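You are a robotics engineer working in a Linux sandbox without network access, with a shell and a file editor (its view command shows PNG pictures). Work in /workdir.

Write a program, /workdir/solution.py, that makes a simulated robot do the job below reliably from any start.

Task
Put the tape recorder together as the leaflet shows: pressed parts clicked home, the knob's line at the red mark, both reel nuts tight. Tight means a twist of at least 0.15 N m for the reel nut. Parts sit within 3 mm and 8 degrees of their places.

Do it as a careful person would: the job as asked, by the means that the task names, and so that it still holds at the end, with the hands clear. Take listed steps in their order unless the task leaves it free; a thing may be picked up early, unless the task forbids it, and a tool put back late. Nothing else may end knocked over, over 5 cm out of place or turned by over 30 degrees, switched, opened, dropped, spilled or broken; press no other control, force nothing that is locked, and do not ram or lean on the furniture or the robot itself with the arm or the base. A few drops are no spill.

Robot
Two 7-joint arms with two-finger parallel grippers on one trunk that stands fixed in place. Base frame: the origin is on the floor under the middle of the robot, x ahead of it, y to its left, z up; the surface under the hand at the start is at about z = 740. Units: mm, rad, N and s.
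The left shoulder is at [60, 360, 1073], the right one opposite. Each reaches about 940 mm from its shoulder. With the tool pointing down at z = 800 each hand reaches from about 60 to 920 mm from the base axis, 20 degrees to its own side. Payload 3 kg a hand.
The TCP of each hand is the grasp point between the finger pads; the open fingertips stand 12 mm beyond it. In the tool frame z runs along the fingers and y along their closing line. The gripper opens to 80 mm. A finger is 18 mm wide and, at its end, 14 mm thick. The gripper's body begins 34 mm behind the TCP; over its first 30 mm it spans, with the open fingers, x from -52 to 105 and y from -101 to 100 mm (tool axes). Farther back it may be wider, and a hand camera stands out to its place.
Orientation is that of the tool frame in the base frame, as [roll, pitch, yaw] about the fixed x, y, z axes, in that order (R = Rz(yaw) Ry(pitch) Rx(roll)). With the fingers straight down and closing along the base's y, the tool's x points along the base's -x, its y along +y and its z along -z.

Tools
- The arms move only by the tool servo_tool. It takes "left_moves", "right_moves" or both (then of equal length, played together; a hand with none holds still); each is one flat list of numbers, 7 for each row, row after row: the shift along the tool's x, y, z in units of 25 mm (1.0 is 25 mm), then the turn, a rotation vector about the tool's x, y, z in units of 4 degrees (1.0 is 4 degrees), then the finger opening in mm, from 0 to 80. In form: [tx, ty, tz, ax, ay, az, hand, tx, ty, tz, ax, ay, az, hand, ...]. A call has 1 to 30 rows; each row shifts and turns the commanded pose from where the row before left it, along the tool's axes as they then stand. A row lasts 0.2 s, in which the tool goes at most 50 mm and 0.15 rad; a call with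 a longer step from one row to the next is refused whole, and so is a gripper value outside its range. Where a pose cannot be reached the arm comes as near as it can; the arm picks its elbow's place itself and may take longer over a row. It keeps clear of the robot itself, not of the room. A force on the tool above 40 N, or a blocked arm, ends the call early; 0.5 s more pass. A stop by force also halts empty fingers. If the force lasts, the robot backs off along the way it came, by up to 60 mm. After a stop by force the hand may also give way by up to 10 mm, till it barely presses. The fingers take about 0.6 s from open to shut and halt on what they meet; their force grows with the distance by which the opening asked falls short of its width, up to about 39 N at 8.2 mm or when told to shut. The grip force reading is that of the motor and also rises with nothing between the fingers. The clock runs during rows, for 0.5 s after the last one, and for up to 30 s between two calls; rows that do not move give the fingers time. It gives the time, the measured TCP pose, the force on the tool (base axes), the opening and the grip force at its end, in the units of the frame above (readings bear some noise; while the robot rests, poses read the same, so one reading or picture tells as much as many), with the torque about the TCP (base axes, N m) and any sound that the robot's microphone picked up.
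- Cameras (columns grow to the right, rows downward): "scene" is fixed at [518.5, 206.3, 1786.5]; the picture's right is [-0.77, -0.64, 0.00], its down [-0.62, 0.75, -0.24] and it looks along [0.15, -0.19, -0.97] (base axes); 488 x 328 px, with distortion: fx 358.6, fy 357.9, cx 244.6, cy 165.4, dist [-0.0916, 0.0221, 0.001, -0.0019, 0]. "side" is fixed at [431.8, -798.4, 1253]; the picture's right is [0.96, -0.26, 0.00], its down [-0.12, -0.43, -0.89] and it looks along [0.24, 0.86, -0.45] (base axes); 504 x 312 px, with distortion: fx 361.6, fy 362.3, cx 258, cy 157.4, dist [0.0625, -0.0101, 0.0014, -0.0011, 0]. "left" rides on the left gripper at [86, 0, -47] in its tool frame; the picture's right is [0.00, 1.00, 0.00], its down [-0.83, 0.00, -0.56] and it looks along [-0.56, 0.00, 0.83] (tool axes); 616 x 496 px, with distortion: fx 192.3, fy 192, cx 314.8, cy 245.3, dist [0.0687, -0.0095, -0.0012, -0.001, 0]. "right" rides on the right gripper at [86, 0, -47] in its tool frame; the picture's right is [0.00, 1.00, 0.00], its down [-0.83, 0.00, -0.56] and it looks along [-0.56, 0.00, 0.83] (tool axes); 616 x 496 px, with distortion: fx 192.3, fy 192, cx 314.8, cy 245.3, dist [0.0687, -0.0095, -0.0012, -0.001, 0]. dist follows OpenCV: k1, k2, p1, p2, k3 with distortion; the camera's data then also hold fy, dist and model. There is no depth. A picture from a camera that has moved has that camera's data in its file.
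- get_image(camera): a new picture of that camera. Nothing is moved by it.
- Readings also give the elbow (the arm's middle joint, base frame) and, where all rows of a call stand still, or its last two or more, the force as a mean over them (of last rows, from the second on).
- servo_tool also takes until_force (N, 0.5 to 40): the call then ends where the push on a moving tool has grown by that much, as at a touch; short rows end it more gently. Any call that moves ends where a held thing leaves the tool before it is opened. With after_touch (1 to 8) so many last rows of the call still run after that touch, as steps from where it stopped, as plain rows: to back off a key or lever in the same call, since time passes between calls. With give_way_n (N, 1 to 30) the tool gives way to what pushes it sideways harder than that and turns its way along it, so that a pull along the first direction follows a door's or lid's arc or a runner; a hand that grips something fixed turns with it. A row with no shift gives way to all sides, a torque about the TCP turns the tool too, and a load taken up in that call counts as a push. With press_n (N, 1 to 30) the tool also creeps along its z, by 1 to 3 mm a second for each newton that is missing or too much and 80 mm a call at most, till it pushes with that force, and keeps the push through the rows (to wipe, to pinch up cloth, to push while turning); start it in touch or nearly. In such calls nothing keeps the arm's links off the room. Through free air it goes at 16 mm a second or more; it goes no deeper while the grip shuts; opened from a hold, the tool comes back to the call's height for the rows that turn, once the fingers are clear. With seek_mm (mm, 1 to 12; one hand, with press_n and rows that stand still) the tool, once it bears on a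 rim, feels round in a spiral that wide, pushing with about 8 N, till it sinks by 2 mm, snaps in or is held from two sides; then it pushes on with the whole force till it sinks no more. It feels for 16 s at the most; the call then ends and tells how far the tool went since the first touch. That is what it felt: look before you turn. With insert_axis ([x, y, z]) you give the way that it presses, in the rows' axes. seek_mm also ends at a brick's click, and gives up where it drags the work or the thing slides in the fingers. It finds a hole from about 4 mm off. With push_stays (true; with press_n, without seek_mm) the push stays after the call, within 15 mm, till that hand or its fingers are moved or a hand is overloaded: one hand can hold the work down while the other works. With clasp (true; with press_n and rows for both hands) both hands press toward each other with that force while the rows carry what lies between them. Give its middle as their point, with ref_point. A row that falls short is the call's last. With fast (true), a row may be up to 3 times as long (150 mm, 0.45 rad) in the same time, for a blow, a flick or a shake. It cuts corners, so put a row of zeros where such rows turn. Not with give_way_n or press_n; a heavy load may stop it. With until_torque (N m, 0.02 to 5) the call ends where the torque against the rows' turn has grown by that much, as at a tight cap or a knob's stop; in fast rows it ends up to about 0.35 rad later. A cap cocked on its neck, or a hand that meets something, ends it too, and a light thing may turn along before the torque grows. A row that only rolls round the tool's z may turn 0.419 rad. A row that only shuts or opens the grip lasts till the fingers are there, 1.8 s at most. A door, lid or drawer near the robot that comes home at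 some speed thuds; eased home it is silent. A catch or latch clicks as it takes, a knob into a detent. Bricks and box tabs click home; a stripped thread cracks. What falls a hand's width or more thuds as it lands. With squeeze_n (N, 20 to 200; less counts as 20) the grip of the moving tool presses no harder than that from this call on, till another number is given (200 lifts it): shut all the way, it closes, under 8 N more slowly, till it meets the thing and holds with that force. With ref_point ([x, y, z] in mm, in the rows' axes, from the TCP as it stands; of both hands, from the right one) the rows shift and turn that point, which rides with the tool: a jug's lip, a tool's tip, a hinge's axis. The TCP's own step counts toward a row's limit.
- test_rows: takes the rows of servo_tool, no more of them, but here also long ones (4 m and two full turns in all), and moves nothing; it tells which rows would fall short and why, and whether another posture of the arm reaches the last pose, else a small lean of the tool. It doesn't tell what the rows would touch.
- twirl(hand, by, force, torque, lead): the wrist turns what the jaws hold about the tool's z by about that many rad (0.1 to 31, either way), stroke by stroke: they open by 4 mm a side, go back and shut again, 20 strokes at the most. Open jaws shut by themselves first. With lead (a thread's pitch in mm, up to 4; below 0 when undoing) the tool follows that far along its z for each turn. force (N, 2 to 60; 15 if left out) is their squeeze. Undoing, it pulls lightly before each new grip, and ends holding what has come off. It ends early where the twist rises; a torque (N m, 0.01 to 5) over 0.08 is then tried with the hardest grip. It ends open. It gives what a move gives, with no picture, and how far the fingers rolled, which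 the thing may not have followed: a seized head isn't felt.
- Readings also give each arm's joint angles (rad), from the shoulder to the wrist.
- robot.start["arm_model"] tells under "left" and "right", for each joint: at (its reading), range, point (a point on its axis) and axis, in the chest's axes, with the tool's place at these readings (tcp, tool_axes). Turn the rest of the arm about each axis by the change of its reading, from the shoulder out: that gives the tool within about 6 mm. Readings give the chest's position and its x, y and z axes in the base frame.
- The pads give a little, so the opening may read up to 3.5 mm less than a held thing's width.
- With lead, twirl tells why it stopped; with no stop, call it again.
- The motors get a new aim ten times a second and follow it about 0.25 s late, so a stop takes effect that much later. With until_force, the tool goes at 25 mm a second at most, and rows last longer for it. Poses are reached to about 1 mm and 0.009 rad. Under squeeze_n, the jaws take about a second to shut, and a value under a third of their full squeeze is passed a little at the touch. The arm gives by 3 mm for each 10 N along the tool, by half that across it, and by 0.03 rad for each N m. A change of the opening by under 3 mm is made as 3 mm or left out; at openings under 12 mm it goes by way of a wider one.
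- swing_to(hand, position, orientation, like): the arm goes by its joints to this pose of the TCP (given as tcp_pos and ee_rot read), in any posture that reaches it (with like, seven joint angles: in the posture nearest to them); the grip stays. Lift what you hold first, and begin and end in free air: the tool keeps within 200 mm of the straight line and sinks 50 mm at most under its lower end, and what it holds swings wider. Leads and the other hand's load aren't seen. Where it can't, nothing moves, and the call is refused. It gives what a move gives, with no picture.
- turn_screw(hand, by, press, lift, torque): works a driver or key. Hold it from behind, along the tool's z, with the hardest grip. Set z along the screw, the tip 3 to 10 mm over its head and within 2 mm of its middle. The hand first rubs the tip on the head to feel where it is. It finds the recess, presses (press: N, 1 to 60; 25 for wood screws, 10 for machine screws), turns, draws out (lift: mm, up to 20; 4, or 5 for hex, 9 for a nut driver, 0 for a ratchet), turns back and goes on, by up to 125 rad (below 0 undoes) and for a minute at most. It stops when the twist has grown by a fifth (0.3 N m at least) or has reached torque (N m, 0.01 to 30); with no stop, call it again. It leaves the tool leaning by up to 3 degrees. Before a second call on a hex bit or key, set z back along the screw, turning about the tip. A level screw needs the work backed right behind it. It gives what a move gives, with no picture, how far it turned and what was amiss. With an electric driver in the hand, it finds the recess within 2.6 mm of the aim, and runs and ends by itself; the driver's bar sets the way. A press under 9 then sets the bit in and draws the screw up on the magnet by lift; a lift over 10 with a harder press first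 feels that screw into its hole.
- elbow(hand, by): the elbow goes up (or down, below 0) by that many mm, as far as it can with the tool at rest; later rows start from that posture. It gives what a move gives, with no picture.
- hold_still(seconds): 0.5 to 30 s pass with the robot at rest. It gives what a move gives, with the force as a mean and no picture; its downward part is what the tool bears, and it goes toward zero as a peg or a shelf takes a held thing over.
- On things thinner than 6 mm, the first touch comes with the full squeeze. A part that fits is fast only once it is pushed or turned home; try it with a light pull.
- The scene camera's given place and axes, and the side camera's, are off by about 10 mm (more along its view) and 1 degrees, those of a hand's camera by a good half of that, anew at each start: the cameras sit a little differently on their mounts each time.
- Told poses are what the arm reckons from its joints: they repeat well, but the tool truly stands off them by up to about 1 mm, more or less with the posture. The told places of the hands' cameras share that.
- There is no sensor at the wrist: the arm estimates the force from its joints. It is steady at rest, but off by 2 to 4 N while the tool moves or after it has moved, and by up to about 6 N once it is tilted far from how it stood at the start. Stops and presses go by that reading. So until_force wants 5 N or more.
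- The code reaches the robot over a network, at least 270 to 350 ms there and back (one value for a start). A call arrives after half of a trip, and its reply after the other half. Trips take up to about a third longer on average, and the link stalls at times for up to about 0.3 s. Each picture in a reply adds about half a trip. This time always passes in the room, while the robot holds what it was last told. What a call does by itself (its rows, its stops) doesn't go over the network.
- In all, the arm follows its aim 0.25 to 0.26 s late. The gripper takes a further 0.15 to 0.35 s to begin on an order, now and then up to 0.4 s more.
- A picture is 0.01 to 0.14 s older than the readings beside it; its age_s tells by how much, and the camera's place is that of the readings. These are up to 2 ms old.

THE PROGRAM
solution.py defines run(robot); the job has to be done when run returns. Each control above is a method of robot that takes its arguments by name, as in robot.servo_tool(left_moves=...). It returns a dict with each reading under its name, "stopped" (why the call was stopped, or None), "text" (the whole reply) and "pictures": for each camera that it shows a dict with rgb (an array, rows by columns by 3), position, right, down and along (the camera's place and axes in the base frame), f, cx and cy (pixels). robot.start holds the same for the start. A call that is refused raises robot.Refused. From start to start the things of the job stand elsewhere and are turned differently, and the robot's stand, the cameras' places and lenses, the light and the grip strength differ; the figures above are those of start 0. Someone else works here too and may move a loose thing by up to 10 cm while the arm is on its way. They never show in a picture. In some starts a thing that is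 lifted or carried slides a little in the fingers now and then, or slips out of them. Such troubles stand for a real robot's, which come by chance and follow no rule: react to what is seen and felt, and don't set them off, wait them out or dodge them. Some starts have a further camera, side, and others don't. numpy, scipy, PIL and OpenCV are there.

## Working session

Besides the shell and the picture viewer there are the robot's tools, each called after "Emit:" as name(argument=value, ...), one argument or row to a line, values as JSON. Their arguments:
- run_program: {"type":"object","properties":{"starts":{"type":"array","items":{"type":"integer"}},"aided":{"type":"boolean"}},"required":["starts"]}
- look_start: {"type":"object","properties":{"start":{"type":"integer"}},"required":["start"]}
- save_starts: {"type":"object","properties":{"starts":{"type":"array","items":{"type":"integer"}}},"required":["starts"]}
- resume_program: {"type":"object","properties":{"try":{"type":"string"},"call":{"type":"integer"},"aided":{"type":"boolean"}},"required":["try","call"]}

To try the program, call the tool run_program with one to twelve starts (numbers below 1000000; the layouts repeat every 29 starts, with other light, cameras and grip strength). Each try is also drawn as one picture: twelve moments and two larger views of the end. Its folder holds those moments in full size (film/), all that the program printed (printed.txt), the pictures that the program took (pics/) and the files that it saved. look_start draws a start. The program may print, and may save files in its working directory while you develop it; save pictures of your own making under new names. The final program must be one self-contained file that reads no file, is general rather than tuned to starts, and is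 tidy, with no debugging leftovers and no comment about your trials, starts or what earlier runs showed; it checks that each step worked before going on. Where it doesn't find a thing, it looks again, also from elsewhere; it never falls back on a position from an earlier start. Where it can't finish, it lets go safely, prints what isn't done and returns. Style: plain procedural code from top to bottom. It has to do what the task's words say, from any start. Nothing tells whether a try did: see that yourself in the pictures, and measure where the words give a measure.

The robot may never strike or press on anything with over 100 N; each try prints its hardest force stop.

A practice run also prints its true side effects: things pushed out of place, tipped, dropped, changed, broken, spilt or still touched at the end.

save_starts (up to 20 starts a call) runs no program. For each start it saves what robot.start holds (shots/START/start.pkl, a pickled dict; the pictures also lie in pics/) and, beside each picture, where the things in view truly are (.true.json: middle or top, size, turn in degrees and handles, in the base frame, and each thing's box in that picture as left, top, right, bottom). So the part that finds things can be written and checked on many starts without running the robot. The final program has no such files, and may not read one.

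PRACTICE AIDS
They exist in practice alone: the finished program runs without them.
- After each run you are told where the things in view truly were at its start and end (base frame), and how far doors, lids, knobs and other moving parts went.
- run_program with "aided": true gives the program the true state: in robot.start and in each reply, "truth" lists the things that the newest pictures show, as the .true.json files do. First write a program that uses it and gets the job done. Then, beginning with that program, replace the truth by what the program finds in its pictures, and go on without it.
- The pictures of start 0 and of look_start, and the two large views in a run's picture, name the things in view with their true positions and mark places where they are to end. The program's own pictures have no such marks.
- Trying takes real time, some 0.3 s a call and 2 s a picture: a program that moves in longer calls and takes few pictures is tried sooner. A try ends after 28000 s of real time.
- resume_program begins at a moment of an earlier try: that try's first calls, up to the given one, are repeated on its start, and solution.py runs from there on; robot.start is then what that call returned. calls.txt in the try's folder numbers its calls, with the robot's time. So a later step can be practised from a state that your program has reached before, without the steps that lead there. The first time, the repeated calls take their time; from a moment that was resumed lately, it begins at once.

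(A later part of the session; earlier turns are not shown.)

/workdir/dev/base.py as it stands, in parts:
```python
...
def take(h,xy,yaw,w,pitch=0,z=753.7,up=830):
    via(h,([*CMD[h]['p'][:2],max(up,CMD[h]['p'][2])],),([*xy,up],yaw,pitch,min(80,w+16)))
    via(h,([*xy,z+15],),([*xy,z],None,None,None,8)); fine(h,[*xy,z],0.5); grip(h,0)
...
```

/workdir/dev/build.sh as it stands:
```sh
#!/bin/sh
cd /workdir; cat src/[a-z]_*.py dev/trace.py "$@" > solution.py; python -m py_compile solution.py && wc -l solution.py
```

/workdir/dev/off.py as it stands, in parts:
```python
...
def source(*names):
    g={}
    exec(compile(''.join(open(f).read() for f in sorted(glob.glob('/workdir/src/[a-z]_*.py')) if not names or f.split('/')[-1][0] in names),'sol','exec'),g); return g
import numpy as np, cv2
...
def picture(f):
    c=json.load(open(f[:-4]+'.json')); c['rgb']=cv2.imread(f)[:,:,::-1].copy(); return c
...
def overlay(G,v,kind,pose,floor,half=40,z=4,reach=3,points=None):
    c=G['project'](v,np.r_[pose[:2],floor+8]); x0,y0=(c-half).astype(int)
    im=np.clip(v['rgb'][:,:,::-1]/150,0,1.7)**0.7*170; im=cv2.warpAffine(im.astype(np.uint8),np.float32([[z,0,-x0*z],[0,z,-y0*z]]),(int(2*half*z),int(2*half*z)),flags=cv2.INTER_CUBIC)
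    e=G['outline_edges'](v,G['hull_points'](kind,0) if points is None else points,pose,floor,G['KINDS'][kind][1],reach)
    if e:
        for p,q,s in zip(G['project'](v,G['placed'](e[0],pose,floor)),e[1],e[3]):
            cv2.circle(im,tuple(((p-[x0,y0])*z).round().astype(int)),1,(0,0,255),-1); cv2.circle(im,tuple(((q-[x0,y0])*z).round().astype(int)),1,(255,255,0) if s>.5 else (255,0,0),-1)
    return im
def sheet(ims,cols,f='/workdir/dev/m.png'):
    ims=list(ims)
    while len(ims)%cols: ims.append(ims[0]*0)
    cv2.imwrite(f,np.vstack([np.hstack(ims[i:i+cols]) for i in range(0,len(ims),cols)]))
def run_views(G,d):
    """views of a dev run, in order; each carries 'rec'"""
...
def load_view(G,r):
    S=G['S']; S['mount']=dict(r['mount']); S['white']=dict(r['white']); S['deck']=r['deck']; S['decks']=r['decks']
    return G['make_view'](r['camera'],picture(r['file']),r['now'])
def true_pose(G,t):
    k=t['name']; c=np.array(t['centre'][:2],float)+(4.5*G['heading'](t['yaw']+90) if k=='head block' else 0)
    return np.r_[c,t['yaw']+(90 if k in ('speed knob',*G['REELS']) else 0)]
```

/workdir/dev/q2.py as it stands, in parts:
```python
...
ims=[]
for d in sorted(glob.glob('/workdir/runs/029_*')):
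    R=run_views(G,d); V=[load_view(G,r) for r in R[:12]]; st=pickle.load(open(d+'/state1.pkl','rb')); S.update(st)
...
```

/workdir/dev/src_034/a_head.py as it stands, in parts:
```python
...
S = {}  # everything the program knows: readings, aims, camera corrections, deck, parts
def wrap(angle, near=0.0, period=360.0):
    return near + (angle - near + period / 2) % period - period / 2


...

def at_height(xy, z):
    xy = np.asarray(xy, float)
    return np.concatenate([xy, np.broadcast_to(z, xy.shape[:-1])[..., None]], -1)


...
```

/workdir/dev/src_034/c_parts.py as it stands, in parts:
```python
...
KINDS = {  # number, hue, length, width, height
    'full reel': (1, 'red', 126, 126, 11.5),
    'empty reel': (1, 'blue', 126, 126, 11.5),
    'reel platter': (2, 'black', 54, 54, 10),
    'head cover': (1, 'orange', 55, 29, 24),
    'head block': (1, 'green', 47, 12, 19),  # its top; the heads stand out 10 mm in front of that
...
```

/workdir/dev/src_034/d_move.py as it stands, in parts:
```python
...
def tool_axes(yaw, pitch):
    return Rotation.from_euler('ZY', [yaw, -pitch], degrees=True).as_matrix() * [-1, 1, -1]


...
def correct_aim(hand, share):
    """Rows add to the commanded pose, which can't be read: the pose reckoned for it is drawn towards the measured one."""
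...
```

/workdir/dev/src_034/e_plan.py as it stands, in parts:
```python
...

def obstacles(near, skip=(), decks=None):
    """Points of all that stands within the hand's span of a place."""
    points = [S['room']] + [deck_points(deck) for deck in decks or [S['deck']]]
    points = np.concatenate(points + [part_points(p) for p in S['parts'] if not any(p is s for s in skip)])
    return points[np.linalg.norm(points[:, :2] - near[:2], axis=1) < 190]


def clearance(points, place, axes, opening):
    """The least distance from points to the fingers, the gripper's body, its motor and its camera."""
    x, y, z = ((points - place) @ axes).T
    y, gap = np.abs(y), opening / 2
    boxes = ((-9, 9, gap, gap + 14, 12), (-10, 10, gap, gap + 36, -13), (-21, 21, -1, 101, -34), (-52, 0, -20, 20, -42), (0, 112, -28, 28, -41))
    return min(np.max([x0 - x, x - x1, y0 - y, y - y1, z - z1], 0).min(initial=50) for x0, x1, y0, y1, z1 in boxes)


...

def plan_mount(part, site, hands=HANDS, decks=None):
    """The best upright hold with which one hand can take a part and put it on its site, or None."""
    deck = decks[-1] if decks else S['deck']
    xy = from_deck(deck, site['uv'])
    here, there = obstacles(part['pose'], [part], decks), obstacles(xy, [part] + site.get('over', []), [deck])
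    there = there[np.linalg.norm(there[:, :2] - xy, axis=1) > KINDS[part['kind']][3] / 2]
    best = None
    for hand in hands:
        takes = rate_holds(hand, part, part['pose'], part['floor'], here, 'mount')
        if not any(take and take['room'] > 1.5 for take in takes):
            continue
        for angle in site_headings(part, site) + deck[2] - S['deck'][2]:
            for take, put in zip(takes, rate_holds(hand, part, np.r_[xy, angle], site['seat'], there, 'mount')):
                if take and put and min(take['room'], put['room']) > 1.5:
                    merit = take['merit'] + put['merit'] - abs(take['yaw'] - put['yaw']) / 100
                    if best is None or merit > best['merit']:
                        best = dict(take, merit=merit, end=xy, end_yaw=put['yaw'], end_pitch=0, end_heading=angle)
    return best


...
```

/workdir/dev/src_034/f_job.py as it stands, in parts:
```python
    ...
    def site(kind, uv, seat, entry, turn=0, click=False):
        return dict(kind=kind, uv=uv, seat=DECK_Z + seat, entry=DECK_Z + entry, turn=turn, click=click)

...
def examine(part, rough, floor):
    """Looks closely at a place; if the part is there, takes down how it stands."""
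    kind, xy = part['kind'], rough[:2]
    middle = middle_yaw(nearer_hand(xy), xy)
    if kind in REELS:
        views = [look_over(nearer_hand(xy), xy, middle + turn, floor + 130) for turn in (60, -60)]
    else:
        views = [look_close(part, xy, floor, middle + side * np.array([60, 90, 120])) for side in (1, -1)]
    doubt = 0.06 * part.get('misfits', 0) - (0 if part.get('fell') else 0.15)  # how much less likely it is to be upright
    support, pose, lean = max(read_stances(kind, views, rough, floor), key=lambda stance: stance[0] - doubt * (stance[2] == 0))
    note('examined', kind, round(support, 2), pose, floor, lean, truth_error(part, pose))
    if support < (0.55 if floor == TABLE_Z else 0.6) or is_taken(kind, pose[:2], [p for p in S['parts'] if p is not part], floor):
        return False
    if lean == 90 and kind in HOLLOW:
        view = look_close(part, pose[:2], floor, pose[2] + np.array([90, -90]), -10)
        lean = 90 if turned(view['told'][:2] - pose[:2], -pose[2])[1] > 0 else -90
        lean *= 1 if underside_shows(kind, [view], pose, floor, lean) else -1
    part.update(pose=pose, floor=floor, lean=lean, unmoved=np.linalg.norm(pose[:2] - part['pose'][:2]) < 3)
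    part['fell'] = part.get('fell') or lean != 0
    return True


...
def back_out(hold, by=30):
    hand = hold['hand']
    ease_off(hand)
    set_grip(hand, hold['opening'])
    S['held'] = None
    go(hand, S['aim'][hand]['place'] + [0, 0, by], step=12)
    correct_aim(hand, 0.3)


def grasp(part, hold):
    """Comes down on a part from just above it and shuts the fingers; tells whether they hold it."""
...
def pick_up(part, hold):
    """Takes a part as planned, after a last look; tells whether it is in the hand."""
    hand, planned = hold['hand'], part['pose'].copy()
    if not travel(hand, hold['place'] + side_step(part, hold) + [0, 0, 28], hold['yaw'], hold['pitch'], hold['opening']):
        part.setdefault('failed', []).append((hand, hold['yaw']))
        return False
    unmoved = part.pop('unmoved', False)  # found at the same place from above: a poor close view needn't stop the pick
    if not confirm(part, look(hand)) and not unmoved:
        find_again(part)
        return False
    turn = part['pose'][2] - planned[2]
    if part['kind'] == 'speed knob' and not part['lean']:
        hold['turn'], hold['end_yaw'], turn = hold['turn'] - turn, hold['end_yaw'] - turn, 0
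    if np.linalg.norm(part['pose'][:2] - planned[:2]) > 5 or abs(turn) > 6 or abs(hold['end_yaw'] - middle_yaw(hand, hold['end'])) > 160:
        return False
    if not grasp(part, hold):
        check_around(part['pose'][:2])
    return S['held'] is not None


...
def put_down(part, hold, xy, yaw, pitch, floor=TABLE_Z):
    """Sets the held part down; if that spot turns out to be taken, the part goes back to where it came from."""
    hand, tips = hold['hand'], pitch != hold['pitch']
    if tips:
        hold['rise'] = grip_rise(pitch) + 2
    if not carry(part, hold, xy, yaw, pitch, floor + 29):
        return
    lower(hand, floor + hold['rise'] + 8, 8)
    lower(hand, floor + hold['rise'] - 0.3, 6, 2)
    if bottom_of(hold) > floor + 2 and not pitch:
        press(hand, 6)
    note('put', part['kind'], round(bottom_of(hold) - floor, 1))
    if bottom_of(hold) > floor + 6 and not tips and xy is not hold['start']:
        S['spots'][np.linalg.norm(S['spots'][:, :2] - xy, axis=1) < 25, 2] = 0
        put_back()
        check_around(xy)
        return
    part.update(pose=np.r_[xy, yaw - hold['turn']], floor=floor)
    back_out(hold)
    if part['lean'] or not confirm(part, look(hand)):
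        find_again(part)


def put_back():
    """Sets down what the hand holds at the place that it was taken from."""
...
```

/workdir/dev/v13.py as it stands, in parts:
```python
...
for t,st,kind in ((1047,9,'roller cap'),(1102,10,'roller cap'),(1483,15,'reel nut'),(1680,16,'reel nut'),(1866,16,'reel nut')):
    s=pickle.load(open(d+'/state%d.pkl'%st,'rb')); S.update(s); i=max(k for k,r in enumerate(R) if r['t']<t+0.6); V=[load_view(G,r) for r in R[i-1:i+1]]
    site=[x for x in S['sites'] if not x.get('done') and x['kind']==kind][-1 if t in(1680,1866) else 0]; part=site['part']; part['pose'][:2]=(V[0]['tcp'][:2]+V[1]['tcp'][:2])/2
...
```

```bash
cd /workdir/dev; cat > clean.py <<'EOF'
"""views of a clean run, rebuilt from its pictures"""
from off import *
def clean_views(G,run,opening=80):
    d='/workdir/runs/'+run
    F=sorted([f for f in glob.glob(d+'/pics/*.png') if re.search(r'/(\d+)_(left|right)\.png$',f)],key=lambda f:int(f.split('/')[-1].split('_')[0]))
    T=[float(l.split()[1]) for l in open(d+'/calls.txt') if 'get_image' in l]; F=F[len(F)-len(T):]
    def view(i,opening=80):
        c=picture(F[i]); h=F[i].split('_')[-1][:-4]; r,dn,a=(np.array(c[k]) for k in ('right','down','along'))
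        s,co=np.sin(np.radians(34)),np.cos(np.radians(34)); x=-co*dn-s*a; z=-s*dn+co*a
        R=Rotation.from_matrix(np.c_[x,r,z]); p=np.array(c['position'])-R.as_matrix()@[86,0,-47.3]
        return G['make_view'](h,c,{h+'_tcp_pos':p,h+'_ee_rot':R.as_euler('xyz'),h+'_grip_width':opening})
    return view,F
def setup(G,run):
    view,F=clean_views(G,run); S=G['S']; S['mount']={h:np.zeros(6) for h in G['HANDS']}; S['white']={}; S['decks']={}
    V={h:[v for v in map(view,range(12)) if v['camera']==h] for h in G['HANDS']}
    first=next(i for i in range(12,len(F)-8) if all(abs(view(j)['tcp'][2]-915)<3 for j in range(i,i+8)))
    for h in V:
        d=G['calibrate'](h,[(V[h],G['search_deck'](V[h]))],(18,8,3,2))[0][0]; G['balance_white'](h,V[h],d)
        W=[v for v in map(view,range(first,first+8)) if v['camera']==h]
        p,e=G['calibrate'](h,[(W,G['fit_deck'](W,G['search_deck'](W),(12,5,2))),(V[h],d)],(6,3,2)); S['decks'][h]=G['face_deck'](W,p[0])
    S['deck']=S['decks']['left']
    return view,F
EOF
cat > c1.py <<'EOF'
from clean import *
G=source(); view,F=setup(G,'034_start239'); S=G['S']; print(S['decks'],S['mount'])
xy=G['from_deck'](S['deck'],G['SPINDLES'][1]); print(xy); ims=[]
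for I,o in (([97],15),([98,99],80),([106],15),([107,108],80),([115],15)):
    vs=[view(i,o) for i in I]; p,s=G['fit_outline']('empty reel',vs,np.r_[xy,0],822); print(I,s,p[:2]-xy)
    for v in vs: ims.append(overlay(G,v,'empty reel',p,822,half=130,z=2))
sheet(ims,4)
EOF
python c1.py
```

```text
{'left': array([677.31, -53.58,  89.54]), 'right': array([677.6 , -52.62,  89.47])} {'left': array([-3.06,  4.75, -9.21, -0.74,  0.62,  0.29]), 'right': array([-2.27,  5.98, -4.92,  0.62,  0.57,  1.18])}
[635.89  18.76]
[97] 0.6353966716523547 [1.2  0.44]
[98, 99] 0.5277386734822848 [0.31 0.11]
[106] 0.5079365079365079 [-0.76 -0.66]
[107, 108] 0.4930555555555556 [0.34 0.61]
[115] 0.6825396825396826 [-0.22 -0.4 ]
```

View /workdir/dev/m.png

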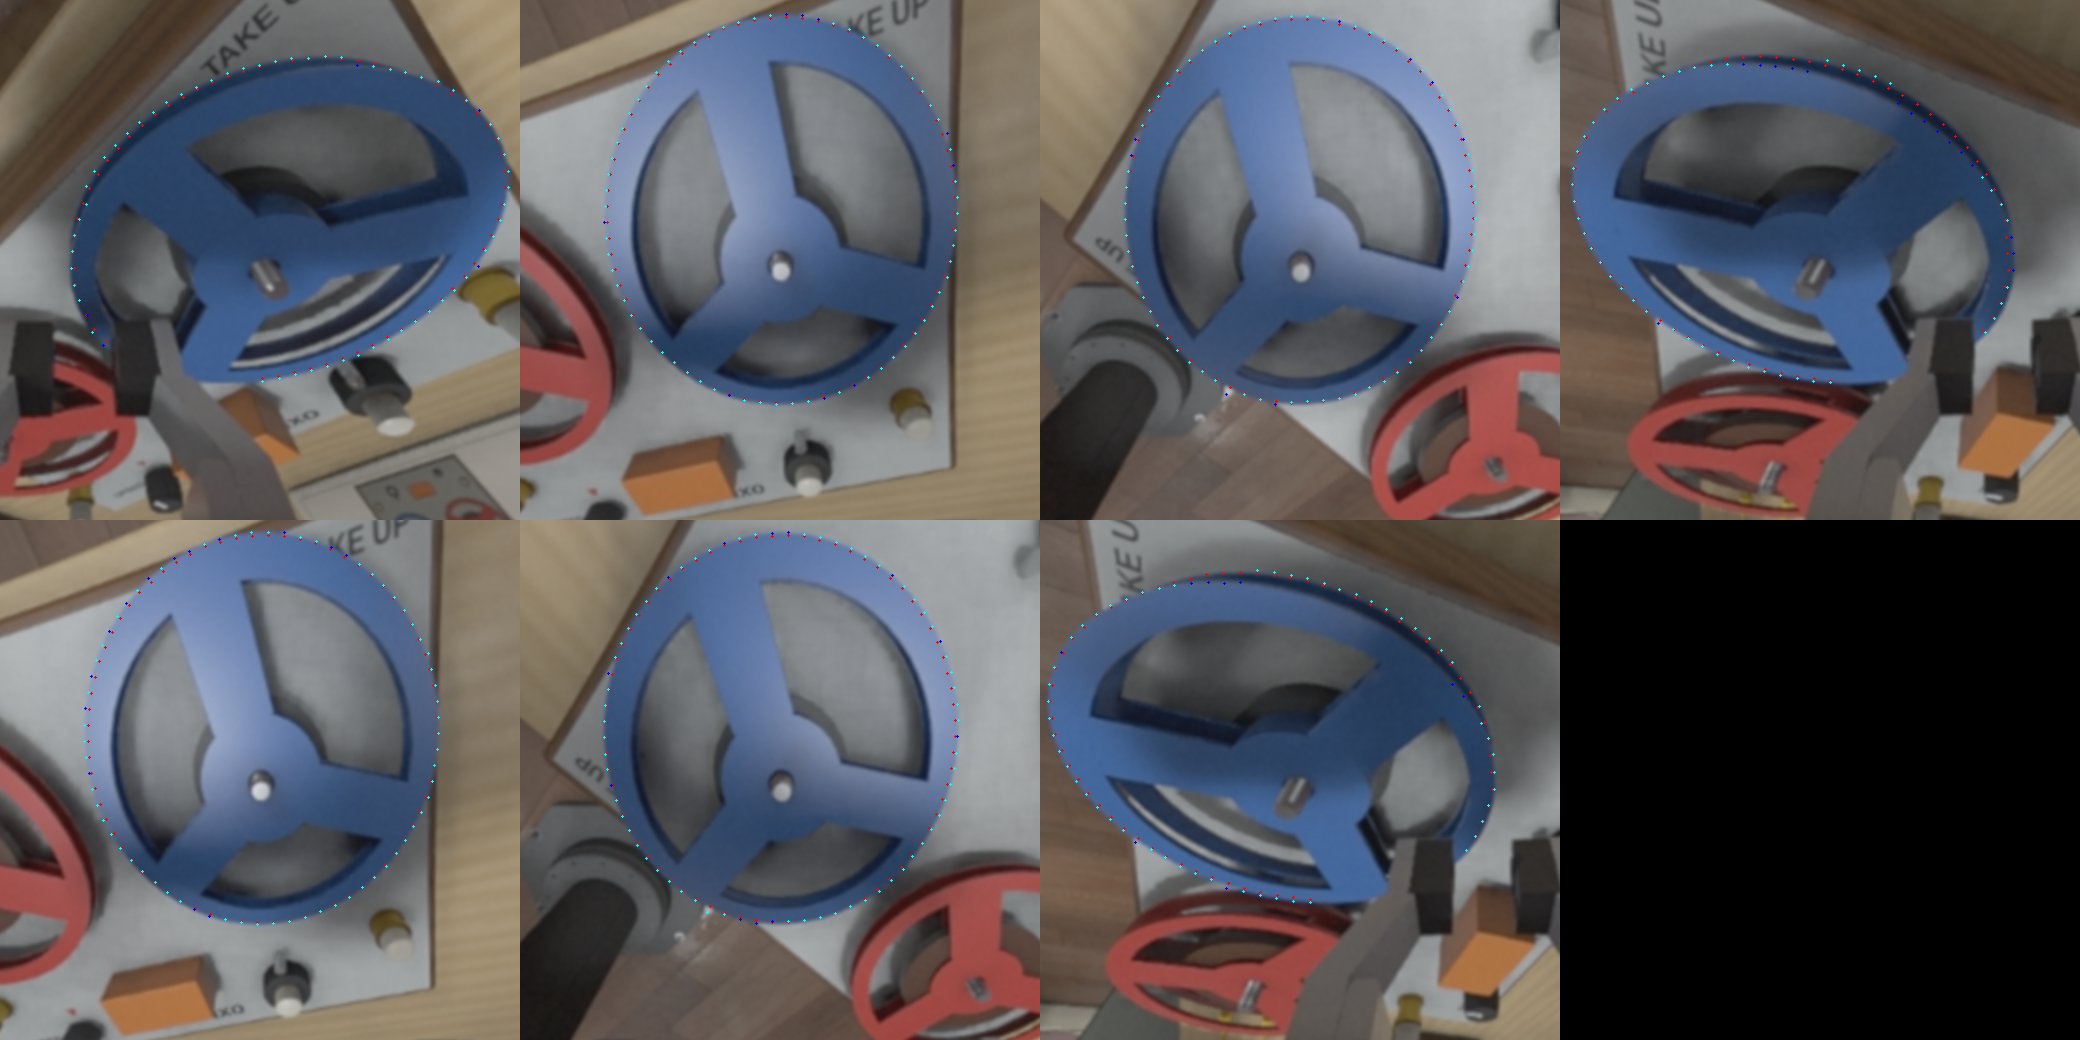

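```bash
cd /workdir/dev; cat > c2.py <<'EOF'
from clean import *
from multiprocessing import Pool
def job(n):
    G=source(); view,F=setup(G,'034_start%d'%n); S=G['S']; out=[]
    for i in range(len(F)-45,len(F)):
        v=view(i,80)
        if not 938<v['tcp'][2]<943: continue
        for kind,sp in zip(G['REELS'],G['SPINDLES']):
            xy=G['from_deck'](S['decks'][v['camera']],sp)
            if np.linalg.norm(v['told'][:2]-xy)>60: continue
            row=[]
            for dz,dr in ((0,0),(0.5,0),(1,0),(0,.5),(0,1)):
                k=G['KINDS'][kind]; G['KINDS'][kind]=(*k[:2],126+2*dr,126+2*dr,k[4])
                p,s=G['fit_outline'](kind,[v],np.r_[xy,0],822+dz); e=G['outline_edges'](v,G['hull_points'](kind,0),p,822+dz,k[1],2)
                m=((G['project'](v,G['placed'](e[0],p,822+dz))-e[1])*e[2]).sum(1); row.append('%.2f/%+.1f'%(s,np.median(m))); G['KINDS'][kind]=k
            out.append('%d %d %s %s str %.2f'%(n,i,kind,' '.join(row),e[3].mean()))
    return '\n'.join(out)
with Pool(4) as p: print('\n'.join(p.map(job,[233,235,237,239,240,242,244,246,248,250,252,253])))
EOF
nproc; OMP_NUM_THREADS=1 python c2.py; grep -h 'seated' ../runs/0[123]*/log.txt | awk '{k=$3" "$4; n[k]++; s[k]+=$5; if($5<0.62) low[k]++} END{for(k in n) print k,n[k],s[k]/n[k],low[k]}'
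```

```text
2
233 103 full reel 0.82/-0.9 0.96/-0.6 1.00/-0.3 1.00/-0.2 0.99/+0.4 str 0.99
233 106 empty reel 0.65/-0.7 0.85/-0.5 0.94/-0.2 0.96/-0.1 0.83/+0.5 str 0.82
235 87 full reel 0.79/-0.8 0.94/-0.6 0.96/-0.3 0.99/-0.2 0.97/+0.3 str 0.96
235 92 empty reel 0.90/-0.6 0.97/-0.3 0.96/-0.0 0.96/+0.0 0.86/+0.6 str 0.86
235 95 full reel 0.97/-0.6 0.99/-0.3 1.00/-0.1 1.00/-0.0 0.96/+0.6 str 0.97
235 98 empty reel 0.83/-0.7 0.90/-0.4 1.00/-0.2 0.97/-0.1 0.88/+0.5 str 0.88
237 97 full reel 0.93/-0.4 0.93/-0.2 0.96/+0.1 0.99/+0.2 0.81/+0.8 str 0.76
237 100 empty reel 0.67/-0.8 0.82/-0.5 0.93/-0.3 0.96/-0.2 0.86/+0.4 str 0.89
239 92 full reel 0.88/-0.9 0.90/-0.6 0.94/-0.4 0.96/-0.3 0.96/+0.3 str 0.96
239 93 full reel 0.81/-0.9 0.94/-0.6 1.00/-0.4 1.00/-0.2 0.96/+0.4 str 0.97
239 94 full reel 0.71/-0.9 0.86/-0.7 0.94/-0.4 1.00/-0.3 0.99/+0.3 str 0.99
239 116 empty reel 0.57/-0.6 0.72/-0.5 0.76/-0.3 0.76/-0.2 0.74/+0.3 str 0.69
239 119 full reel 0.81/-0.8 0.89/-0.6 0.96/-0.3 0.97/-0.2 0.94/+0.4 str 0.96
239 122 empty reel 0.56/-0.8 0.74/-0.6 0.86/-0.4 0.92/-0.2 0.85/+0.3 str 0.85
240 90 full reel 0.93/-0.5 0.99/-0.3 0.99/-0.0 1.00/+0.1 0.78/+0.7 str 0.83
240 91 full reel 0.92/-0.4 0.99/-0.2 0.99/+0.0 0.99/+0.1 0.85/+0.7 str 0.79
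240 95 empty reel 0.83/-0.4 0.86/-0.2 0.90/+0.1 0.88/+0.2 0.47/+0.7 str 0.50
240 98 full reel 0.92/-0.5 0.99/-0.3 1.00/-0.0 1.00/+0.0 0.85/+0.6 str 0.89
240 101 empty reel 0.72/-0.7 0.85/-0.5 0.94/-0.3 0.96/-0.2 0.86/+0.4 str 0.83
242 115 full reel 0.89/-0.6 0.99/-0.4 1.00/-0.1 0.99/-0.0 0.94/+0.6 str 0.96
242 119 empty reel 0.75/-0.6 0.93/-0.3 0.94/-0.1 0.92/-0.0 0.71/+0.6 str 0.69
242 122 full reel 0.83/-0.6 0.97/-0.4 0.99/-0.1 0.99/-0.0 0.86/+0.6 str 0.92
242 125 empty reel 0.64/-0.8 0.88/-0.5 0.97/-0.3 0.94/-0.2 0.90/+0.4 str 0.89
244 114 full reel 0.88/-0.5 0.92/-0.3 0.99/-0.1 1.00/+0.1 0.82/+0.7 str 0.79
244 132 empty reel 0.83/-0.3 0.90/-0.1 0.86/+0.1 0.85/+0.1 0.58/+0.4 str 0.72
246 160 full reel 0.68/-0.9 0.85/-0.6 0.92/-0.4 0.97/-0.3 1.00/+0.3 str 0.99
246 163 empty reel 0.58/-0.8 0.81/-0.6 0.90/-0.3 0.89/-0.2 0.82/+0.4 str 0.83
248 97 full reel 0.74/-0.8 0.92/-0.5 0.99/-0.3 0.99/-0.2 0.99/+0.4 str 1.00
248 100 empty reel 0.89/-0.2 0.87/-0.0 0.81/+0.2 0.69/+0.2 0.43/+0.8 str 0.49
250 87 full reel 0.79/-0.7 0.85/-0.4 0.93/-0.2 0.97/-0.1 0.90/+0.5 str 0.89
250 90 empty reel 0.79/-0.4 0.86/-0.1 0.79/+0.1 0.82/+0.2 0.58/+0.6 str 0.57
252 107 full reel 0.82/-0.8 0.92/-0.5 0.96/-0.2 0.96/-0.2 0.90/+0.4 str 0.92
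252 108 full reel 0.85/-0.7 0.94/-0.5 0.99/-0.2 1.00/-0.1 0.94/+0.5 str 0.96
252 115 full reel 0.78/-0.8 0.86/-0.5 0.94/-0.3 0.97/-0.2 0.85/+0.4 str 0.89
252 118 empty reel 0.74/-0.7 0.86/-0.4 0.93/-0.2 0.96/-0.1 0.78/+0.4 str 0.76
253 89 full reel 0.76/-0.7 0.88/-0.5 0.99/-0.3 0.97/-0.1 0.88/+0.4 str 0.88
253 90 full reel 0.78/-0.7 0.94/-0.5 1.00/-0.2 1.00/-0.1 0.96/+0.4 str 0.90
253 99 full reel 0.82/-0.7 0.90/-0.5 1.00/-0.3 0.99/-0.1 0.90/+0.5 str 0.93
253 102 empty reel 0.71/-0.7 0.89/-0.5 0.96/-0.2 0.94/-0.1 0.86/+0.5 str 0.89
full reel 48 0.932708 
guide roller 98 0.93449 
pinch roller 49 0.952857 
empty reel 47 0.784681 2
reel platter 96 0.946146 
```

```bash
cd /workdir/dev; cat > c3.py <<'EOF'
from off import *
G=source(); S=G['S']; res={}
for d in sorted(glob.glob('/workdir/runs/0[23]*/views.pkl'))[-40:]:
    d=d[:-10]
    try: recs=run_views(G,d)
    except Exception as e: continue
    for r in recs:
        if not r['truth'] or not r['white'] or r['camera'] not in r['white'] or r['deck'] is None: continue
        p=np.array(r['now'][r['camera']+'_tcp_pos'])
        for t in r['truth']:
            if t['name'] in G['REELS'] and t['tilt']==0 and t['centre'][2] in (746,828) and np.hypot(*(p[:2]-t['centre'][:2]))<70:
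                fl=740 if t['centre'][2]==746 else 822
                if not fl+35<p[2]<fl+135: continue
                v=load_view(G,r); kind=t['name']; k=G['KINDS'][kind]; row=[]
                for dr in (0,.25,.5,.75):
                    G['KINDS'][kind]=(*k[:2],126+2*dr,126+2*dr,k[4]); q,s=G['fit_outline'](kind,[v],np.r_[t['centre'][:2],0.],fl,(6,3,2)); row+=[s,np.linalg.norm(q[:2]-t['centre'][:2])]
                G['KINDS'][kind]=k; res.setdefault((kind,fl,'low' if p[2]<fl+70 else 'high'),[]).append(row)
for k,v in sorted(res.items()):
    v=np.array(v); print(k,len(v),'support',v[:,::2].mean(0),'p10',np.percentile(v[:,::2],10,axis=0),'err',v[:,1::2].mean(0))
EOF
OMP_NUM_THREADS=1 python c3.py; ls ../runs | tail -40 | tr '\n' ' '
```

```text
('empty reel', 740, 'high') 9 support [0.72 0.86 0.93 0.92] p10 [0.56 0.74 0.77 0.76] err [0.7  0.67 0.66 0.68]
('empty reel', 740, 'low') 44 support [0.89 0.95 0.97 0.96] p10 [0.75 0.86 0.9  0.89] err [1.18 1.14 1.12 1.12]
('empty reel', 822, 'high') 86 support [0.74 0.85 0.88 0.83] p10 [0.53 0.77 0.78 0.69] err [0.99 0.96 0.94 0.94]
('empty reel', 822, 'low') 125 support [0.68 0.74 0.78 0.77] p10 [0.44 0.5  0.59 0.57] err [1.26 1.16 1.12 1.09]
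('full reel', 740, 'high') 8 support [0.8  0.91 0.96 0.95] p10 [0.7  0.88 0.88 0.87] err [0.98 0.98 0.98 1.  ]
('full reel', 740, 'low') 62 support [0.84 0.89 0.92 0.92] p10 [0.62 0.83 0.86 0.88] err [1.21 1.19 1.2  1.24]
('full reel', 822, 'high') 92 support [0.85 0.94 0.98 0.97] p10 [0.72 0.88 0.95 0.92] err [0.89 0.87 0.87 0.89]
('full reel', 822, 'low') 144 support [0.89 0.94 0.95 0.94] p10 [0.78 0.87 0.88 0.87] err [1.11 1.11 1.11 1.13]
028_start212 028_start214 028_start216 028_start218 028_start220 028_start222 028_start225 028_start227 029_start146 029_start148 029_start150 029_start152 029_start153 029_start157 029_start161 029_start165 029_start168 029_start170 029_start171 029_start173 030_start157 031_start0 032_start146 032_start150 032_start153 032_start157 033_start150 034_start233 034_start235 034_start237 034_start239 034_start240 034_start242 034_start244 034_start246 034_start248 034_start250 034_start252 034_start253 035_start246 
```

```bash
cd /workdir; python - <<'EOF'
def sub(f,a,b):
    s=open('src/'+f).read(); assert s.count(a)==1,(f,a,s.count(a)); open('src/'+f,'w').write(s.replace(a,b))
sub('c_parts.py',"'red', 126, 126,","'red', 127, 127,")
sub('c_parts.py',"'blue', 126, 126,","'blue', 127, 127,")
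sub('e_plan.py',"""                if take and put and min(take['room'], put['room']) > 1.5:
                    merit = take['merit'] + put['merit'] - abs(take['yaw'] - put['yaw']) / 100
                    if best is None or merit > best['merit']:
                        best = dict(take, merit=merit, end=xy, end_yaw=put['yaw'], end_pitch=0, end_heading=angle)
""","""                if not (take and put and min(take['room'], put['room']) > 1.5):
                    continue
                room_shut = clearance(there, put['place'], tool_axes(put['yaw'], 0), put['width'])
                misfits = sum(h == hand and abs(wrap(yaw - put['yaw'])) < 25 for h, yaw in part.get('misfits', ()))
                merit = take['merit'] + put['merit'] + min(room_shut, 5) - 3 * misfits - abs(take['yaw'] - put['yaw']) / 100
                if room_shut > 1.5 and (best is None or merit > best['merit']):
                    best = dict(take, merit=merit, end=xy, end_yaw=put['yaw'], end_pitch=0, end_heading=angle)
""")
sub('f_job.py',"0.06 * part.get('misfits', 0)","0.06 * len(part.get('misfits', ()))")
sub('f_job.py',"""            put_back()
            part['misfits'] = part.get('misfits', 0) + 1
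""","""            print(f'The {kind} did not go on; it is put back for another try.')
            put_back()
            part.setdefault('misfits', []).append((hand, hold['end_yaw']))
""")
sub('f_job.py',"""    S['held'] = None
    correct_aim(hand, 1)
    xy = tcp""","""    print(f"The {part['kind']} has slipped out of the fingers; it is looked for.")
    S['held'] = None
    correct_aim(hand, 1)
    xy = tcp""")
sub('f_job.py',"""    if not grasp(part, hold):
        check_around""","""    if not grasp(part, hold):
        print(f"The fingers did not get hold of the {part['kind']}; the parts round it are checked.")
        check_around""")
EOF
grep -n "misfits" src/*; ls runs/029_start146 | head -30
```

```text
src/e_plan.py:162:                misfits = sum(h == hand and abs(wrap(yaw - put['yaw'])) < 25 for h, yaw in part.get('misfits', ()))
src/e_plan.py:163:                merit = take['merit'] + put['merit'] + min(room_shut, 5) - 3 * misfits - abs(take['yaw'] - put['yaw']) / 100
src/f_job.py:168:    doubt = 0.06 * len(part.get('misfits', ())) - (0 if part.get('fell') else 0.15)  # how much less likely it is to be upright
src/f_job.py:442:        return 'misfits' in part
src/f_job.py:623:            part.setdefault('misfits', []).append((hand, hold['end_yaw']))
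calls.txt
film
film.png
log.txt
pics
printed.txt
solution.py
state1.pkl
state10.pkl
state11.pkl
state12.pkl
state13.pkl
state14.pkl
state15.pkl
state16.pkl
state2.pkl
state3.pkl
state4.pkl
state5.pkl
state6.pkl
state7.pkl
state8.pkl
state9.pkl
views.pkl
```

```bash
cd /workdir/dev; cat > c4.py <<'EOF'
from off import *
from multiprocessing import Pool
def load(dirn):
    g={}; exec(compile(''.join(open(f).read() for f in sorted(glob.glob(dirn+'/[a-z]_*.py'))),'sol','exec'),g); g['note']=lambda *a:None; return g
def job(d):
    O,N=load('/workdir/dev/src_034'),load('/workdir/src'); out=[]
    for k in range(2,17):
        try: st=open(d+'/state%d.pkl'%k,'rb').read()
        except FileNotFoundError: continue
        res=[]
        for G in (O,N):
            S=G['S']; S.clear(); S.update(pickle.loads(st)); site=next(s for s in S['sites'] if not s.get('done')); part=site['part']; part.pop('misfits',None)
            site['over']=[p for p in S['parts'] if p['floor']>740 and p['kind']=='head block' and site['kind']=='head cover']
            h=G['plan_mount'](part,site)
            if h:
                there=G['obstacles'](h['end'],[part]+site['over']); there=there[np.linalg.norm(there[:,:2]-h['end'],axis=1)>G['KINDS'][part['kind']][3]/2]
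                pl=G['at_height'](h['end']+G['turned'](h['offset'],h['end_heading']),site['seat']+13.7); ax=G['tool_axes'](h['end_yaw'],0)
                res.append((h['hand'],round(h['yaw']),round(h['end_yaw']),round(h['room'],1),round(G['clearance'](there,pl,ax,h['opening']),1),round(G['clearance'](there,pl,ax,h['width']),1)))
            else: res.append(None)
        if (res[0] and res[0][:3])!=(res[1] and res[1][:3]) or site['kind']=='pinch roller': out.append(('%s %s %s %s'%(d[-3:],site['kind'],*res)).replace('np.float64',''))
    return '\n'.join(out)
with Pool(2) as p: print('\n'.join(p.map(job,sorted(glob.glob('/workdir/runs/029_*')))))
EOF
OMP_NUM_THREADS=1 python c4.py
```

```text
146 pinch roller ('left', -50, -50, (15.8), (1.7), (0.1)) ('left', -50, -20, (15.8), (1.7), (1.7))
148 pinch roller ('left', -30, -50, (25.5), (1.7), (0.1)) ('left', -40, -30, (25.3), (1.7), (1.7))
148 guide roller ('left', -40, -40, (10.7), (1.7), (1.7)) ('left', -40, -70, (10.2), (1.7), (1.7))
148 reel nut ('left', -30, -60, (13.1), (1.7), (1.7)) ('left', -30, -30, (13.1), (1.7), (1.7))
150 pinch roller ('right', 40, 50, (8.3), (1.7), (0.1)) ('right', 40, 20, (8.3), (1.7), (1.7))
150 guide roller ('left', 70, -50, (10.8), (1.7), (1.7)) ('left', 70, 10, (10.3), (1.7), (1.7))
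152 pinch roller ('left', -90, -50, (7.4), (1.7), (0.1)) ('left', -90, -140, (7.4), (1.7), (1.7))
152 guide roller ('right', -20, -10, (9.5), (1.7), (1.7)) ('right', -20, 20, (9.5), (1.7), (1.7))
153 pinch roller ('left', 80, -9, (17.8), (1.7), (1.7)) ('left', 80, -9, (17.8), (1.7), (1.7))
153 guide roller ('left', -120, -119, (8.1), (1.7), (1.7)) ('left', -120, -89, (8.1), (1.7), (1.7))

161 pinch roller ('left', -90, -50, (8.0), (1.7), (0.1)) ('left', -90, -140, (8.0), (1.7), (1.7))
165 pinch roller ('left', -80, -40, (10.0), (1.7), (1.7)) ('left', -80, -40, (10.0), (1.7), (1.7))
168 pinch roller ('left', -70, -30, (8.2), (1.7), (1.7)) ('left', -120, -140, (8.3), (1.7), (1.7))
170 pinch roller ('left', -50, -50, (11.6), (1.7), (0.1)) ('left', -50, -20, (11.6), (1.7), (1.7))
171 pinch roller ('left', -70, -51, (12.4), (1.7), (0.1)) ('left', -60, -41, (12.7), (1.7), (1.7))
171 guide roller ('right', -20, 49, (13.9), (1.7), (1.7)) ('right', -20, 19, (13.9), (1.7), (1.7))
173 pinch roller ('right', 90, 31, (7.2), (1.7), (1.7)) ('right', 90, 31, (7.2), (1.7), (1.7))
```

```bash
cd /workdir/dev; cat > c5.py <<'EOF'
from off import *
G=source(); S=G['S']; G['note']=lambda *a:None
for k in range(2,17):
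    S.clear(); S.update(pickle.load(open('/workdir/runs/029_start150/state%d.pkl'%k,'rb'))); site=next(s for s in S['sites'] if not s.get('done')); part=site['part']
    if part['kind'] in G['REELS']+G['BOXES']: continue
    xy=G['from_deck'](S['deck'],site['uv']); there=G['obstacles'](xy,[part]); there=there[(np.linalg.norm(there[:,:2]-xy,axis=1)>G['KINDS'][part['kind']][3]/2)&(there[:,2]>site['seat']+0.5)]
    L=G['KINDS'][part['kind']][2]; print(part['kind'],site['uv'])
    for w in (L+11,L-1): print('  ',' '.join('%4.1f'%G['clearance'](there,G['at_height'](xy,site['seat']+13.7),G['tool_axes'](y,0),w) for y in range(-180,180,10)))
print('  ',' '.join('%4d'%y for y in range(-180,180,10)))
EOF
python c5.py
```

```text
speed knob (-78, -84)
    9.2  9.2  9.2  9.2  9.2  9.2  9.2 17.2 20.9 21.9 18.6 12.4  6.2  6.2  6.2  6.2  6.2 11.3  9.2  9.2  9.2  9.2  9.2  9.2  9.2 17.2 20.9 21.9 18.6 12.4  6.2  6.2  6.2  6.2  6.2 11.3
    9.2  9.2  9.2  9.2  9.2  9.2  9.2 17.2 20.9 21.9 18.6 12.4  6.2  6.2  6.2  6.2  6.2 11.3  9.2  9.2  9.2  9.2  9.2  9.2  9.2 17.2 20.9 21.9 18.6 12.4  6.2  6.2  6.2  6.2  6.2 11.3
pinch roller (58, -74)
    2.7  2.7  5.8  5.4  4.5  2.6  0.4 -1.8 -2.5 -2.5 -2.5 -1.8  0.6  2.8  2.7  2.7  2.7  2.7  2.7  2.7  5.8  5.4  4.5  2.6  0.4 -1.8 -2.5 -2.5 -2.5 -1.8  0.6  2.8  2.7  2.7  2.7  2.7
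    2.7  2.7  6.0  3.9  2.0  0.1 -2.6 -5.6 -5.8 -5.5 -5.8 -5.5 -2.4  0.2  2.2  2.7  2.7  2.7  2.7  2.7  6.0  3.9  2.0  0.1 -2.6 -5.6 -5.8 -5.5 -5.8 -5.5 -2.4  0.2  2.2  2.7  2.7  2.7
guide roller (-118, -50)
   13.0 19.5 23.6 23.7 15.9 15.7 15.7 15.7 15.7 18.4 11.8  8.8  9.2  9.2  9.2  9.2  9.2  9.2 13.0 19.5 23.6 23.7 15.9 15.7 15.7 15.7 15.7 18.4 11.8  8.8  9.2  9.2  9.2  9.2  9.2  9.2
   13.0 19.5 23.7 23.7 15.9 15.7 15.7 15.7 15.7 18.4 11.8  9.2  9.2  9.2  9.2  9.2  9.2  9.2 13.0 19.5 23.7 23.7 15.9 15.7 15.7 15.7 15.7 18.4 11.8  9.2  9.2  9.2  9.2  9.2  9.2  9.2
guide roller (118, -50)
   10.6  9.4 10.8 10.4  8.3 12.7 16.4 24.4 30.7 20.9 15.7 15.7 15.7 15.7 17.1 20.5 11.7 11.7 10.6  9.4 10.8 10.4  8.3 12.7 16.4 24.4 30.7 20.9 15.7 15.7 15.7 15.7 17.1 20.5 11.7 11.7
   12.0 12.0 11.7 12.5 12.7 12.7 16.4 24.4 30.7 20.9 15.7 15.7 15.7 15.7 17.1 20.5 11.7 11.7 12.0 12.0 11.7 12.5 12.7 12.7 16.4 24.4 30.7 20.9 15.7 15.7 15.7 15.7 17.1 20.5 11.7 11.7
roller cap (58, -74)
   10.0  7.9  5.4  3.9  2.0  1.0  1.0  1.0  1.0  1.0  1.0  1.0  1.0  1.0  2.2  4.0  5.5  8.1 10.0  7.9  5.4  3.9  2.0  1.0  1.0  1.0  1.0  1.0  1.0  1.0  1.0  1.0  2.2  4.0  5.5  8.1
    7.0  6.4  5.4  3.9  2.0  1.0  1.0  1.0  1.0  1.0  1.0  1.0  1.0  1.0  2.2  4.0  5.5  6.5  7.0  6.4  5.4  3.9  2.0  1.0  1.0  1.0  1.0  1.0  1.0  1.0  1.0  1.0  2.2  4.0  5.5  6.5
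roller cap (-118, -50)
   14.0 20.5 24.4 25.2 30.0 30.0 30.0 27.7 23.6 19.4 13.3 10.8 11.7 13.8 14.6 13.6 11.2 10.9 14.0 20.5 24.4 25.2 30.0 30.0 30.0 27.7 23.6 19.4 13.3 10.8 11.7 13.8 14.6 13.6 11.2 10.9
   14.9 20.5 24.4 28.2 30.0 30.0 30.0 27.7 23.6 19.4 15.1 14.7 17.7 19.8 20.6 19.6 17.2 14.4 14.9 20.5 24.4 28.2 30.0 30.0 30.0 27.7 23.6 19.4 15.1 14.7 17.7 19.8 20.6 19.6 17.2 14.4
roller cap (-118, -50)
   14.0 20.5 24.4 25.2 30.0 30.0 30.0 27.7 23.6 19.4 13.3 10.8 11.7 13.8 14.6 13.6 11.2 10.9 14.0 20.5 24.4 25.2 30.0 30.0 30.0 27.7 23.6 19.4 13.3 10.8 11.7 13.8 14.6 13.6 11.2 10.9
   14.9 20.5 24.4 28.2 30.0 30.0 30.0 27.7 23.6 19.4 15.1 14.7 17.7 19.8 20.6 19.6 17.2 14.4 14.9 20.5 24.4 28.2 30.0 30.0 30.0 27.7 23.6 19.4 15.1 14.7 17.7 19.8 20.6 19.6 17.2 14.4
roller cap (-118, -50)
   14.0 20.5 24.4 25.2 30.0 30.0 30.0 27.7 23.6 19.4 13.3 10.8 11.7 13.8 14.6 13.6 11.2 10.9 14.0 20.5 24.4 25.2 30.0 30.0 30.0 27.7 23.6 19.4 13.3 10.8 11.7 13.8 14.6 13.6 11.2 10.9
   14.9 20.5 24.4 28.2 30.0 30.0 30.0 27.7 23.6 19.4 15.1 14.7 17.7 19.8 20.6 19.6 17.2 14.4 14.9 20.5 24.4 28.2 30.0 30.0 30.0 27.7 23.6 19.4 15.1 14.7 17.7 19.8 20.6 19.6 17.2 14.4
roller cap (-118, -50)
   14.0 20.5 24.4 25.2 30.0 30.0 30.0 27.7 23.6 19.4 13.3 10.8 11.7 13.8 14.6 13.6 11.2 10.9 14.0 20.5 24.4 25.2 30.0 30.0 30.0 27.7 23.6 19.4 13.3 10.8 11.7 13.8 14.6 13.6 11.2 10.9
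   14.9 20.5 24.4 28.2 30.0 30.0 30.0 27.7 23.6 19.4 15.1 14.7 17.7 19.8 20.6 19.6 17.2 14.4 14.9 20.5 24.4 28.2 30.0 30.0 30.0 27.7 23.6 19.4 15.1 14.7 17.7 19.8 20.6 19.6 17.2 14.4
roller cap (-118, -50)
   14.0 20.5 24.4 25.2 30.0 30.0 30.0 27.7 23.6 19.4 13.3 10.8 11.7 13.8 14.6 13.6 11.2 10.9 14.0 20.5 24.4 25.2 30.0 30.0 30.0 27.7 23.6 19.4 13.3 10.8 11.7 13.8 14.6 13.6 11.2 10.9
   14.9 20.5 24.4 28.2 30.0 30.0 30.0 27.7 23.6 19.4 15.1 14.7 17.7 19.8 20.6 19.6 17.2 14.4 14.9 20.5 24.4 28.2 30.0 30.0 30.0 27.7 23.6 19.4 15.1 14.7 17.7 19.8 20.6 19.6 17.2 14.4
roller cap (-118, -50)
   14.0 14.5 11.0  9.5  9.6 10.5 12.7 12.1  9.9  8.7 10.4 10.8 11.7 13.8 14.6 13.6 11.2 10.9 14.0 14.5 11.0  9.5  9.6 10.5 12.7 12.1  9.9  8.7 10.4 10.8 11.7 13.8 14.6 13.6 11.2 10.9
   14.9 16.3 13.8 12.8 14.1 16.2 18.7 18.1 14.8 13.0 13.7 14.5 16.9 19.8 20.6 19.6 17.2 14.4 14.9 16.3 13.8 12.8 14.1 16.2 18.7 18.1 14.8 13.0 13.7 14.5 16.9 19.8 20.6 19.6 17.2 14.4
roller cap (-118, -50)
   14.0 14.5 11.0  9.5  9.6 10.5 12.7 12.1  9.9  8.7 10.4 10.8 11.7 13.8 14.6 13.6 11.2 10.9 14.0 14.5 11.0  9.5  9.6 10.5 12.7 12.1  9.9  8.7 10.4 10.8 11.7 13.8 14.6 13.6 11.2 10.9
   14.9 16.3 13.8 12.8 14.1 16.2 18.7 18.1 14.8 13.0 13.7 14.5 16.9 19.8 20.6 19.6 17.2 14.4 14.9 16.3 13.8 12.8 14.1 16.2 18.7 18.1 14.8 13.0 13.7 14.5 16.9 19.8 20.6 19.6 17.2 14.4
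roller cap (-118, -50)
   14.0 14.5 11.0  9.5  9.6 10.5 12.7 12.1  9.9  8.7 10.4 10.8 11.7 13.8 14.6 13.6 11.2 10.9 14.0 14.5 11.0  9.5  9.6 10.5 12.7 12.1  9.9  8.7 10.4 10.8 11.7 13.8 14.6 13.6 11.2 10.9
   14.9 16.3 13.8 12.8 14.1 16.2 18.7 18.1 14.8 13.0 13.7 14.5 16.9 19.8 20.6 19.6 17.2 14.4 14.9 16.3 13.8 12.8 14.1 16.2 18.7 18.1 14.8 13.0 13.7 14.5 16.9 19.8 20.6 19.6 17.2 14.4
   -180 -170 -160 -150 -140 -130 -120 -110 -100  -90  -80  -70  -60  -50  -40  -30  -20  -10    0   10   20   30   40   50   60   70   80   90  100  110  120  130  140  150  160  170
```

```bash
cd /workdir; python - <<'EOF'
def sub(f,a,b):
    s=open('src/'+f).read(); assert s.count(a)==1,(f,a,s.count(a)); open('src/'+f,'w').write(s.replace(a,b))
sub('e_plan.py',"""    best = None
    for hand in hands:""","""    raised, best = there[there[:, 2] > site['seat'] + 0.5], None
    for hand in hands:""")
sub('e_plan.py',"room_shut = clearance(there,","room_shut = clearance(raised,")
EOF
cd dev; sed -i "s/>G\['KINDS'\]\[part\['kind'\]\]\[3\]\/2\]$/>G['KINDS'][part['kind']][3]\/2]; there=there[there[:,2]>site['seat']+.5]/" c4.py; OMP_NUM_THREADS=1 python c4.py; cd ..; sh dev/build.sh
```

```text
146 pinch roller ('left', -50, -50, (15.8), (2.7), (0.1)) ('left', -40, 20, (11.3), (5.8), (5.8))
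146 roller cap ('right', 90, 40, (9.9), (2.1), (2.1)) ('right', 90, 10, (9.9), (8.0), (6.4))
148 pinch roller ('left', -30, -50, (25.5), (2.7), (0.1)) ('left', -50, 20, (22.6), (5.8), (5.8))
148 guide roller ('left', -40, -40, (10.7), (16.5), (16.5)) ('left', -40, -70, (10.2), (15.7), (15.7))
148 roller cap ('right', 90, 140, (7.9), (2.1), (2.1)) ('right', 90, 20, (7.9), (5.4), (5.4))
150 pinch roller ('right', 40, 50, (8.3), (2.7), (0.1)) ('right', 40, 20, (8.3), (5.8), (5.8))
150 guide roller ('left', 70, -50, (10.8), (9.2), (9.2)) ('left', 70, 10, (10.3), (19.3), (19.3))
150 roller cap ('right', 120, 150, (10.1), (4.0), (4.0)) ('right', 120, 180, (10.1), (10.0), (7.0))
152 pinch roller ('left', -90, -50, (7.4), (2.7), (0.1)) ('left', -90, -20, (7.4), (2.7), (2.7))
152 guide roller ('right', -20, -10, (9.5), (9.2), (9.2)) ('right', -20, 20, (9.5), (22.1), (23.7))
152 roller cap ('right', 10, 30, (8.4), (4.0), (4.0)) ('right', 10, 0, (8.4), (10.0), (7.0))
153 pinch roller ('left', 80, -9, (17.8), (2.7), (2.7)) ('left', 80, 21, (17.8), (5.8), (6.4))
153 guide roller ('left', -120, -119, (8.1), (15.7), (15.7)) ('left', -120, -89, (8.1), (19.4), (19.4))
153 roller cap ('left', -70, -29, (7.1), (4.0), (4.0)) ('left', -70, 1, (7.1), (10.0), (7.0))

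161 pinch roller ('left', -90, -50, (8.0), (2.7), (0.1)) ('left', -90, -20, (8.0), (2.7), (2.7))
161 roller cap ('right', 120, 150, (16.5), (4.0), (4.0)) ('right', 120, 180, (16.5), (10.0), (7.0))
165 pinch roller ('left', -80, -40, (10.0), (2.7), (2.1)) ('left', -80, -160, (10.0), (5.8), (6.4))
168 pinch roller ('left', -70, -30, (8.2), (2.7), (2.7)) ('left', -110, -160, (7.9), (5.8), (5.8))
170 pinch roller ('left', -50, -50, (11.6), (2.7), (0.1)) ('left', -70, -160, (11.3), (5.8), (5.8))
170 roller cap ('right', 90, 140, (7.4), (2.1), (2.1)) ('right', 90, 20, (7.4), (5.4), (5.4))
171 pinch roller ('left', -70, -51, (12.4), (2.7), (0.1)) ('left', -60, -161, (12.7), (5.8), (5.8))
171 guide roller ('right', -20, 49, (13.9), (12.7), (12.7)) ('right', -20, 19, (13.9), (10.8), (11.7))
171 roller cap ('right', 40, 39, (10.7), (2.1), (2.1)) ('right', 10, 9, (15.2), (8.0), (6.4))
173 pinch roller ('right', 90, 31, (7.2), (5.4), (4.0)) ('right', 90, 31, (7.2), (5.4), (4.0))
173 roller cap ('right', 90, 31, (7.3), (4.0), (4.0)) ('right', 90, 1, (7.3), (10.0), (7.0))
1840 solution.py
```

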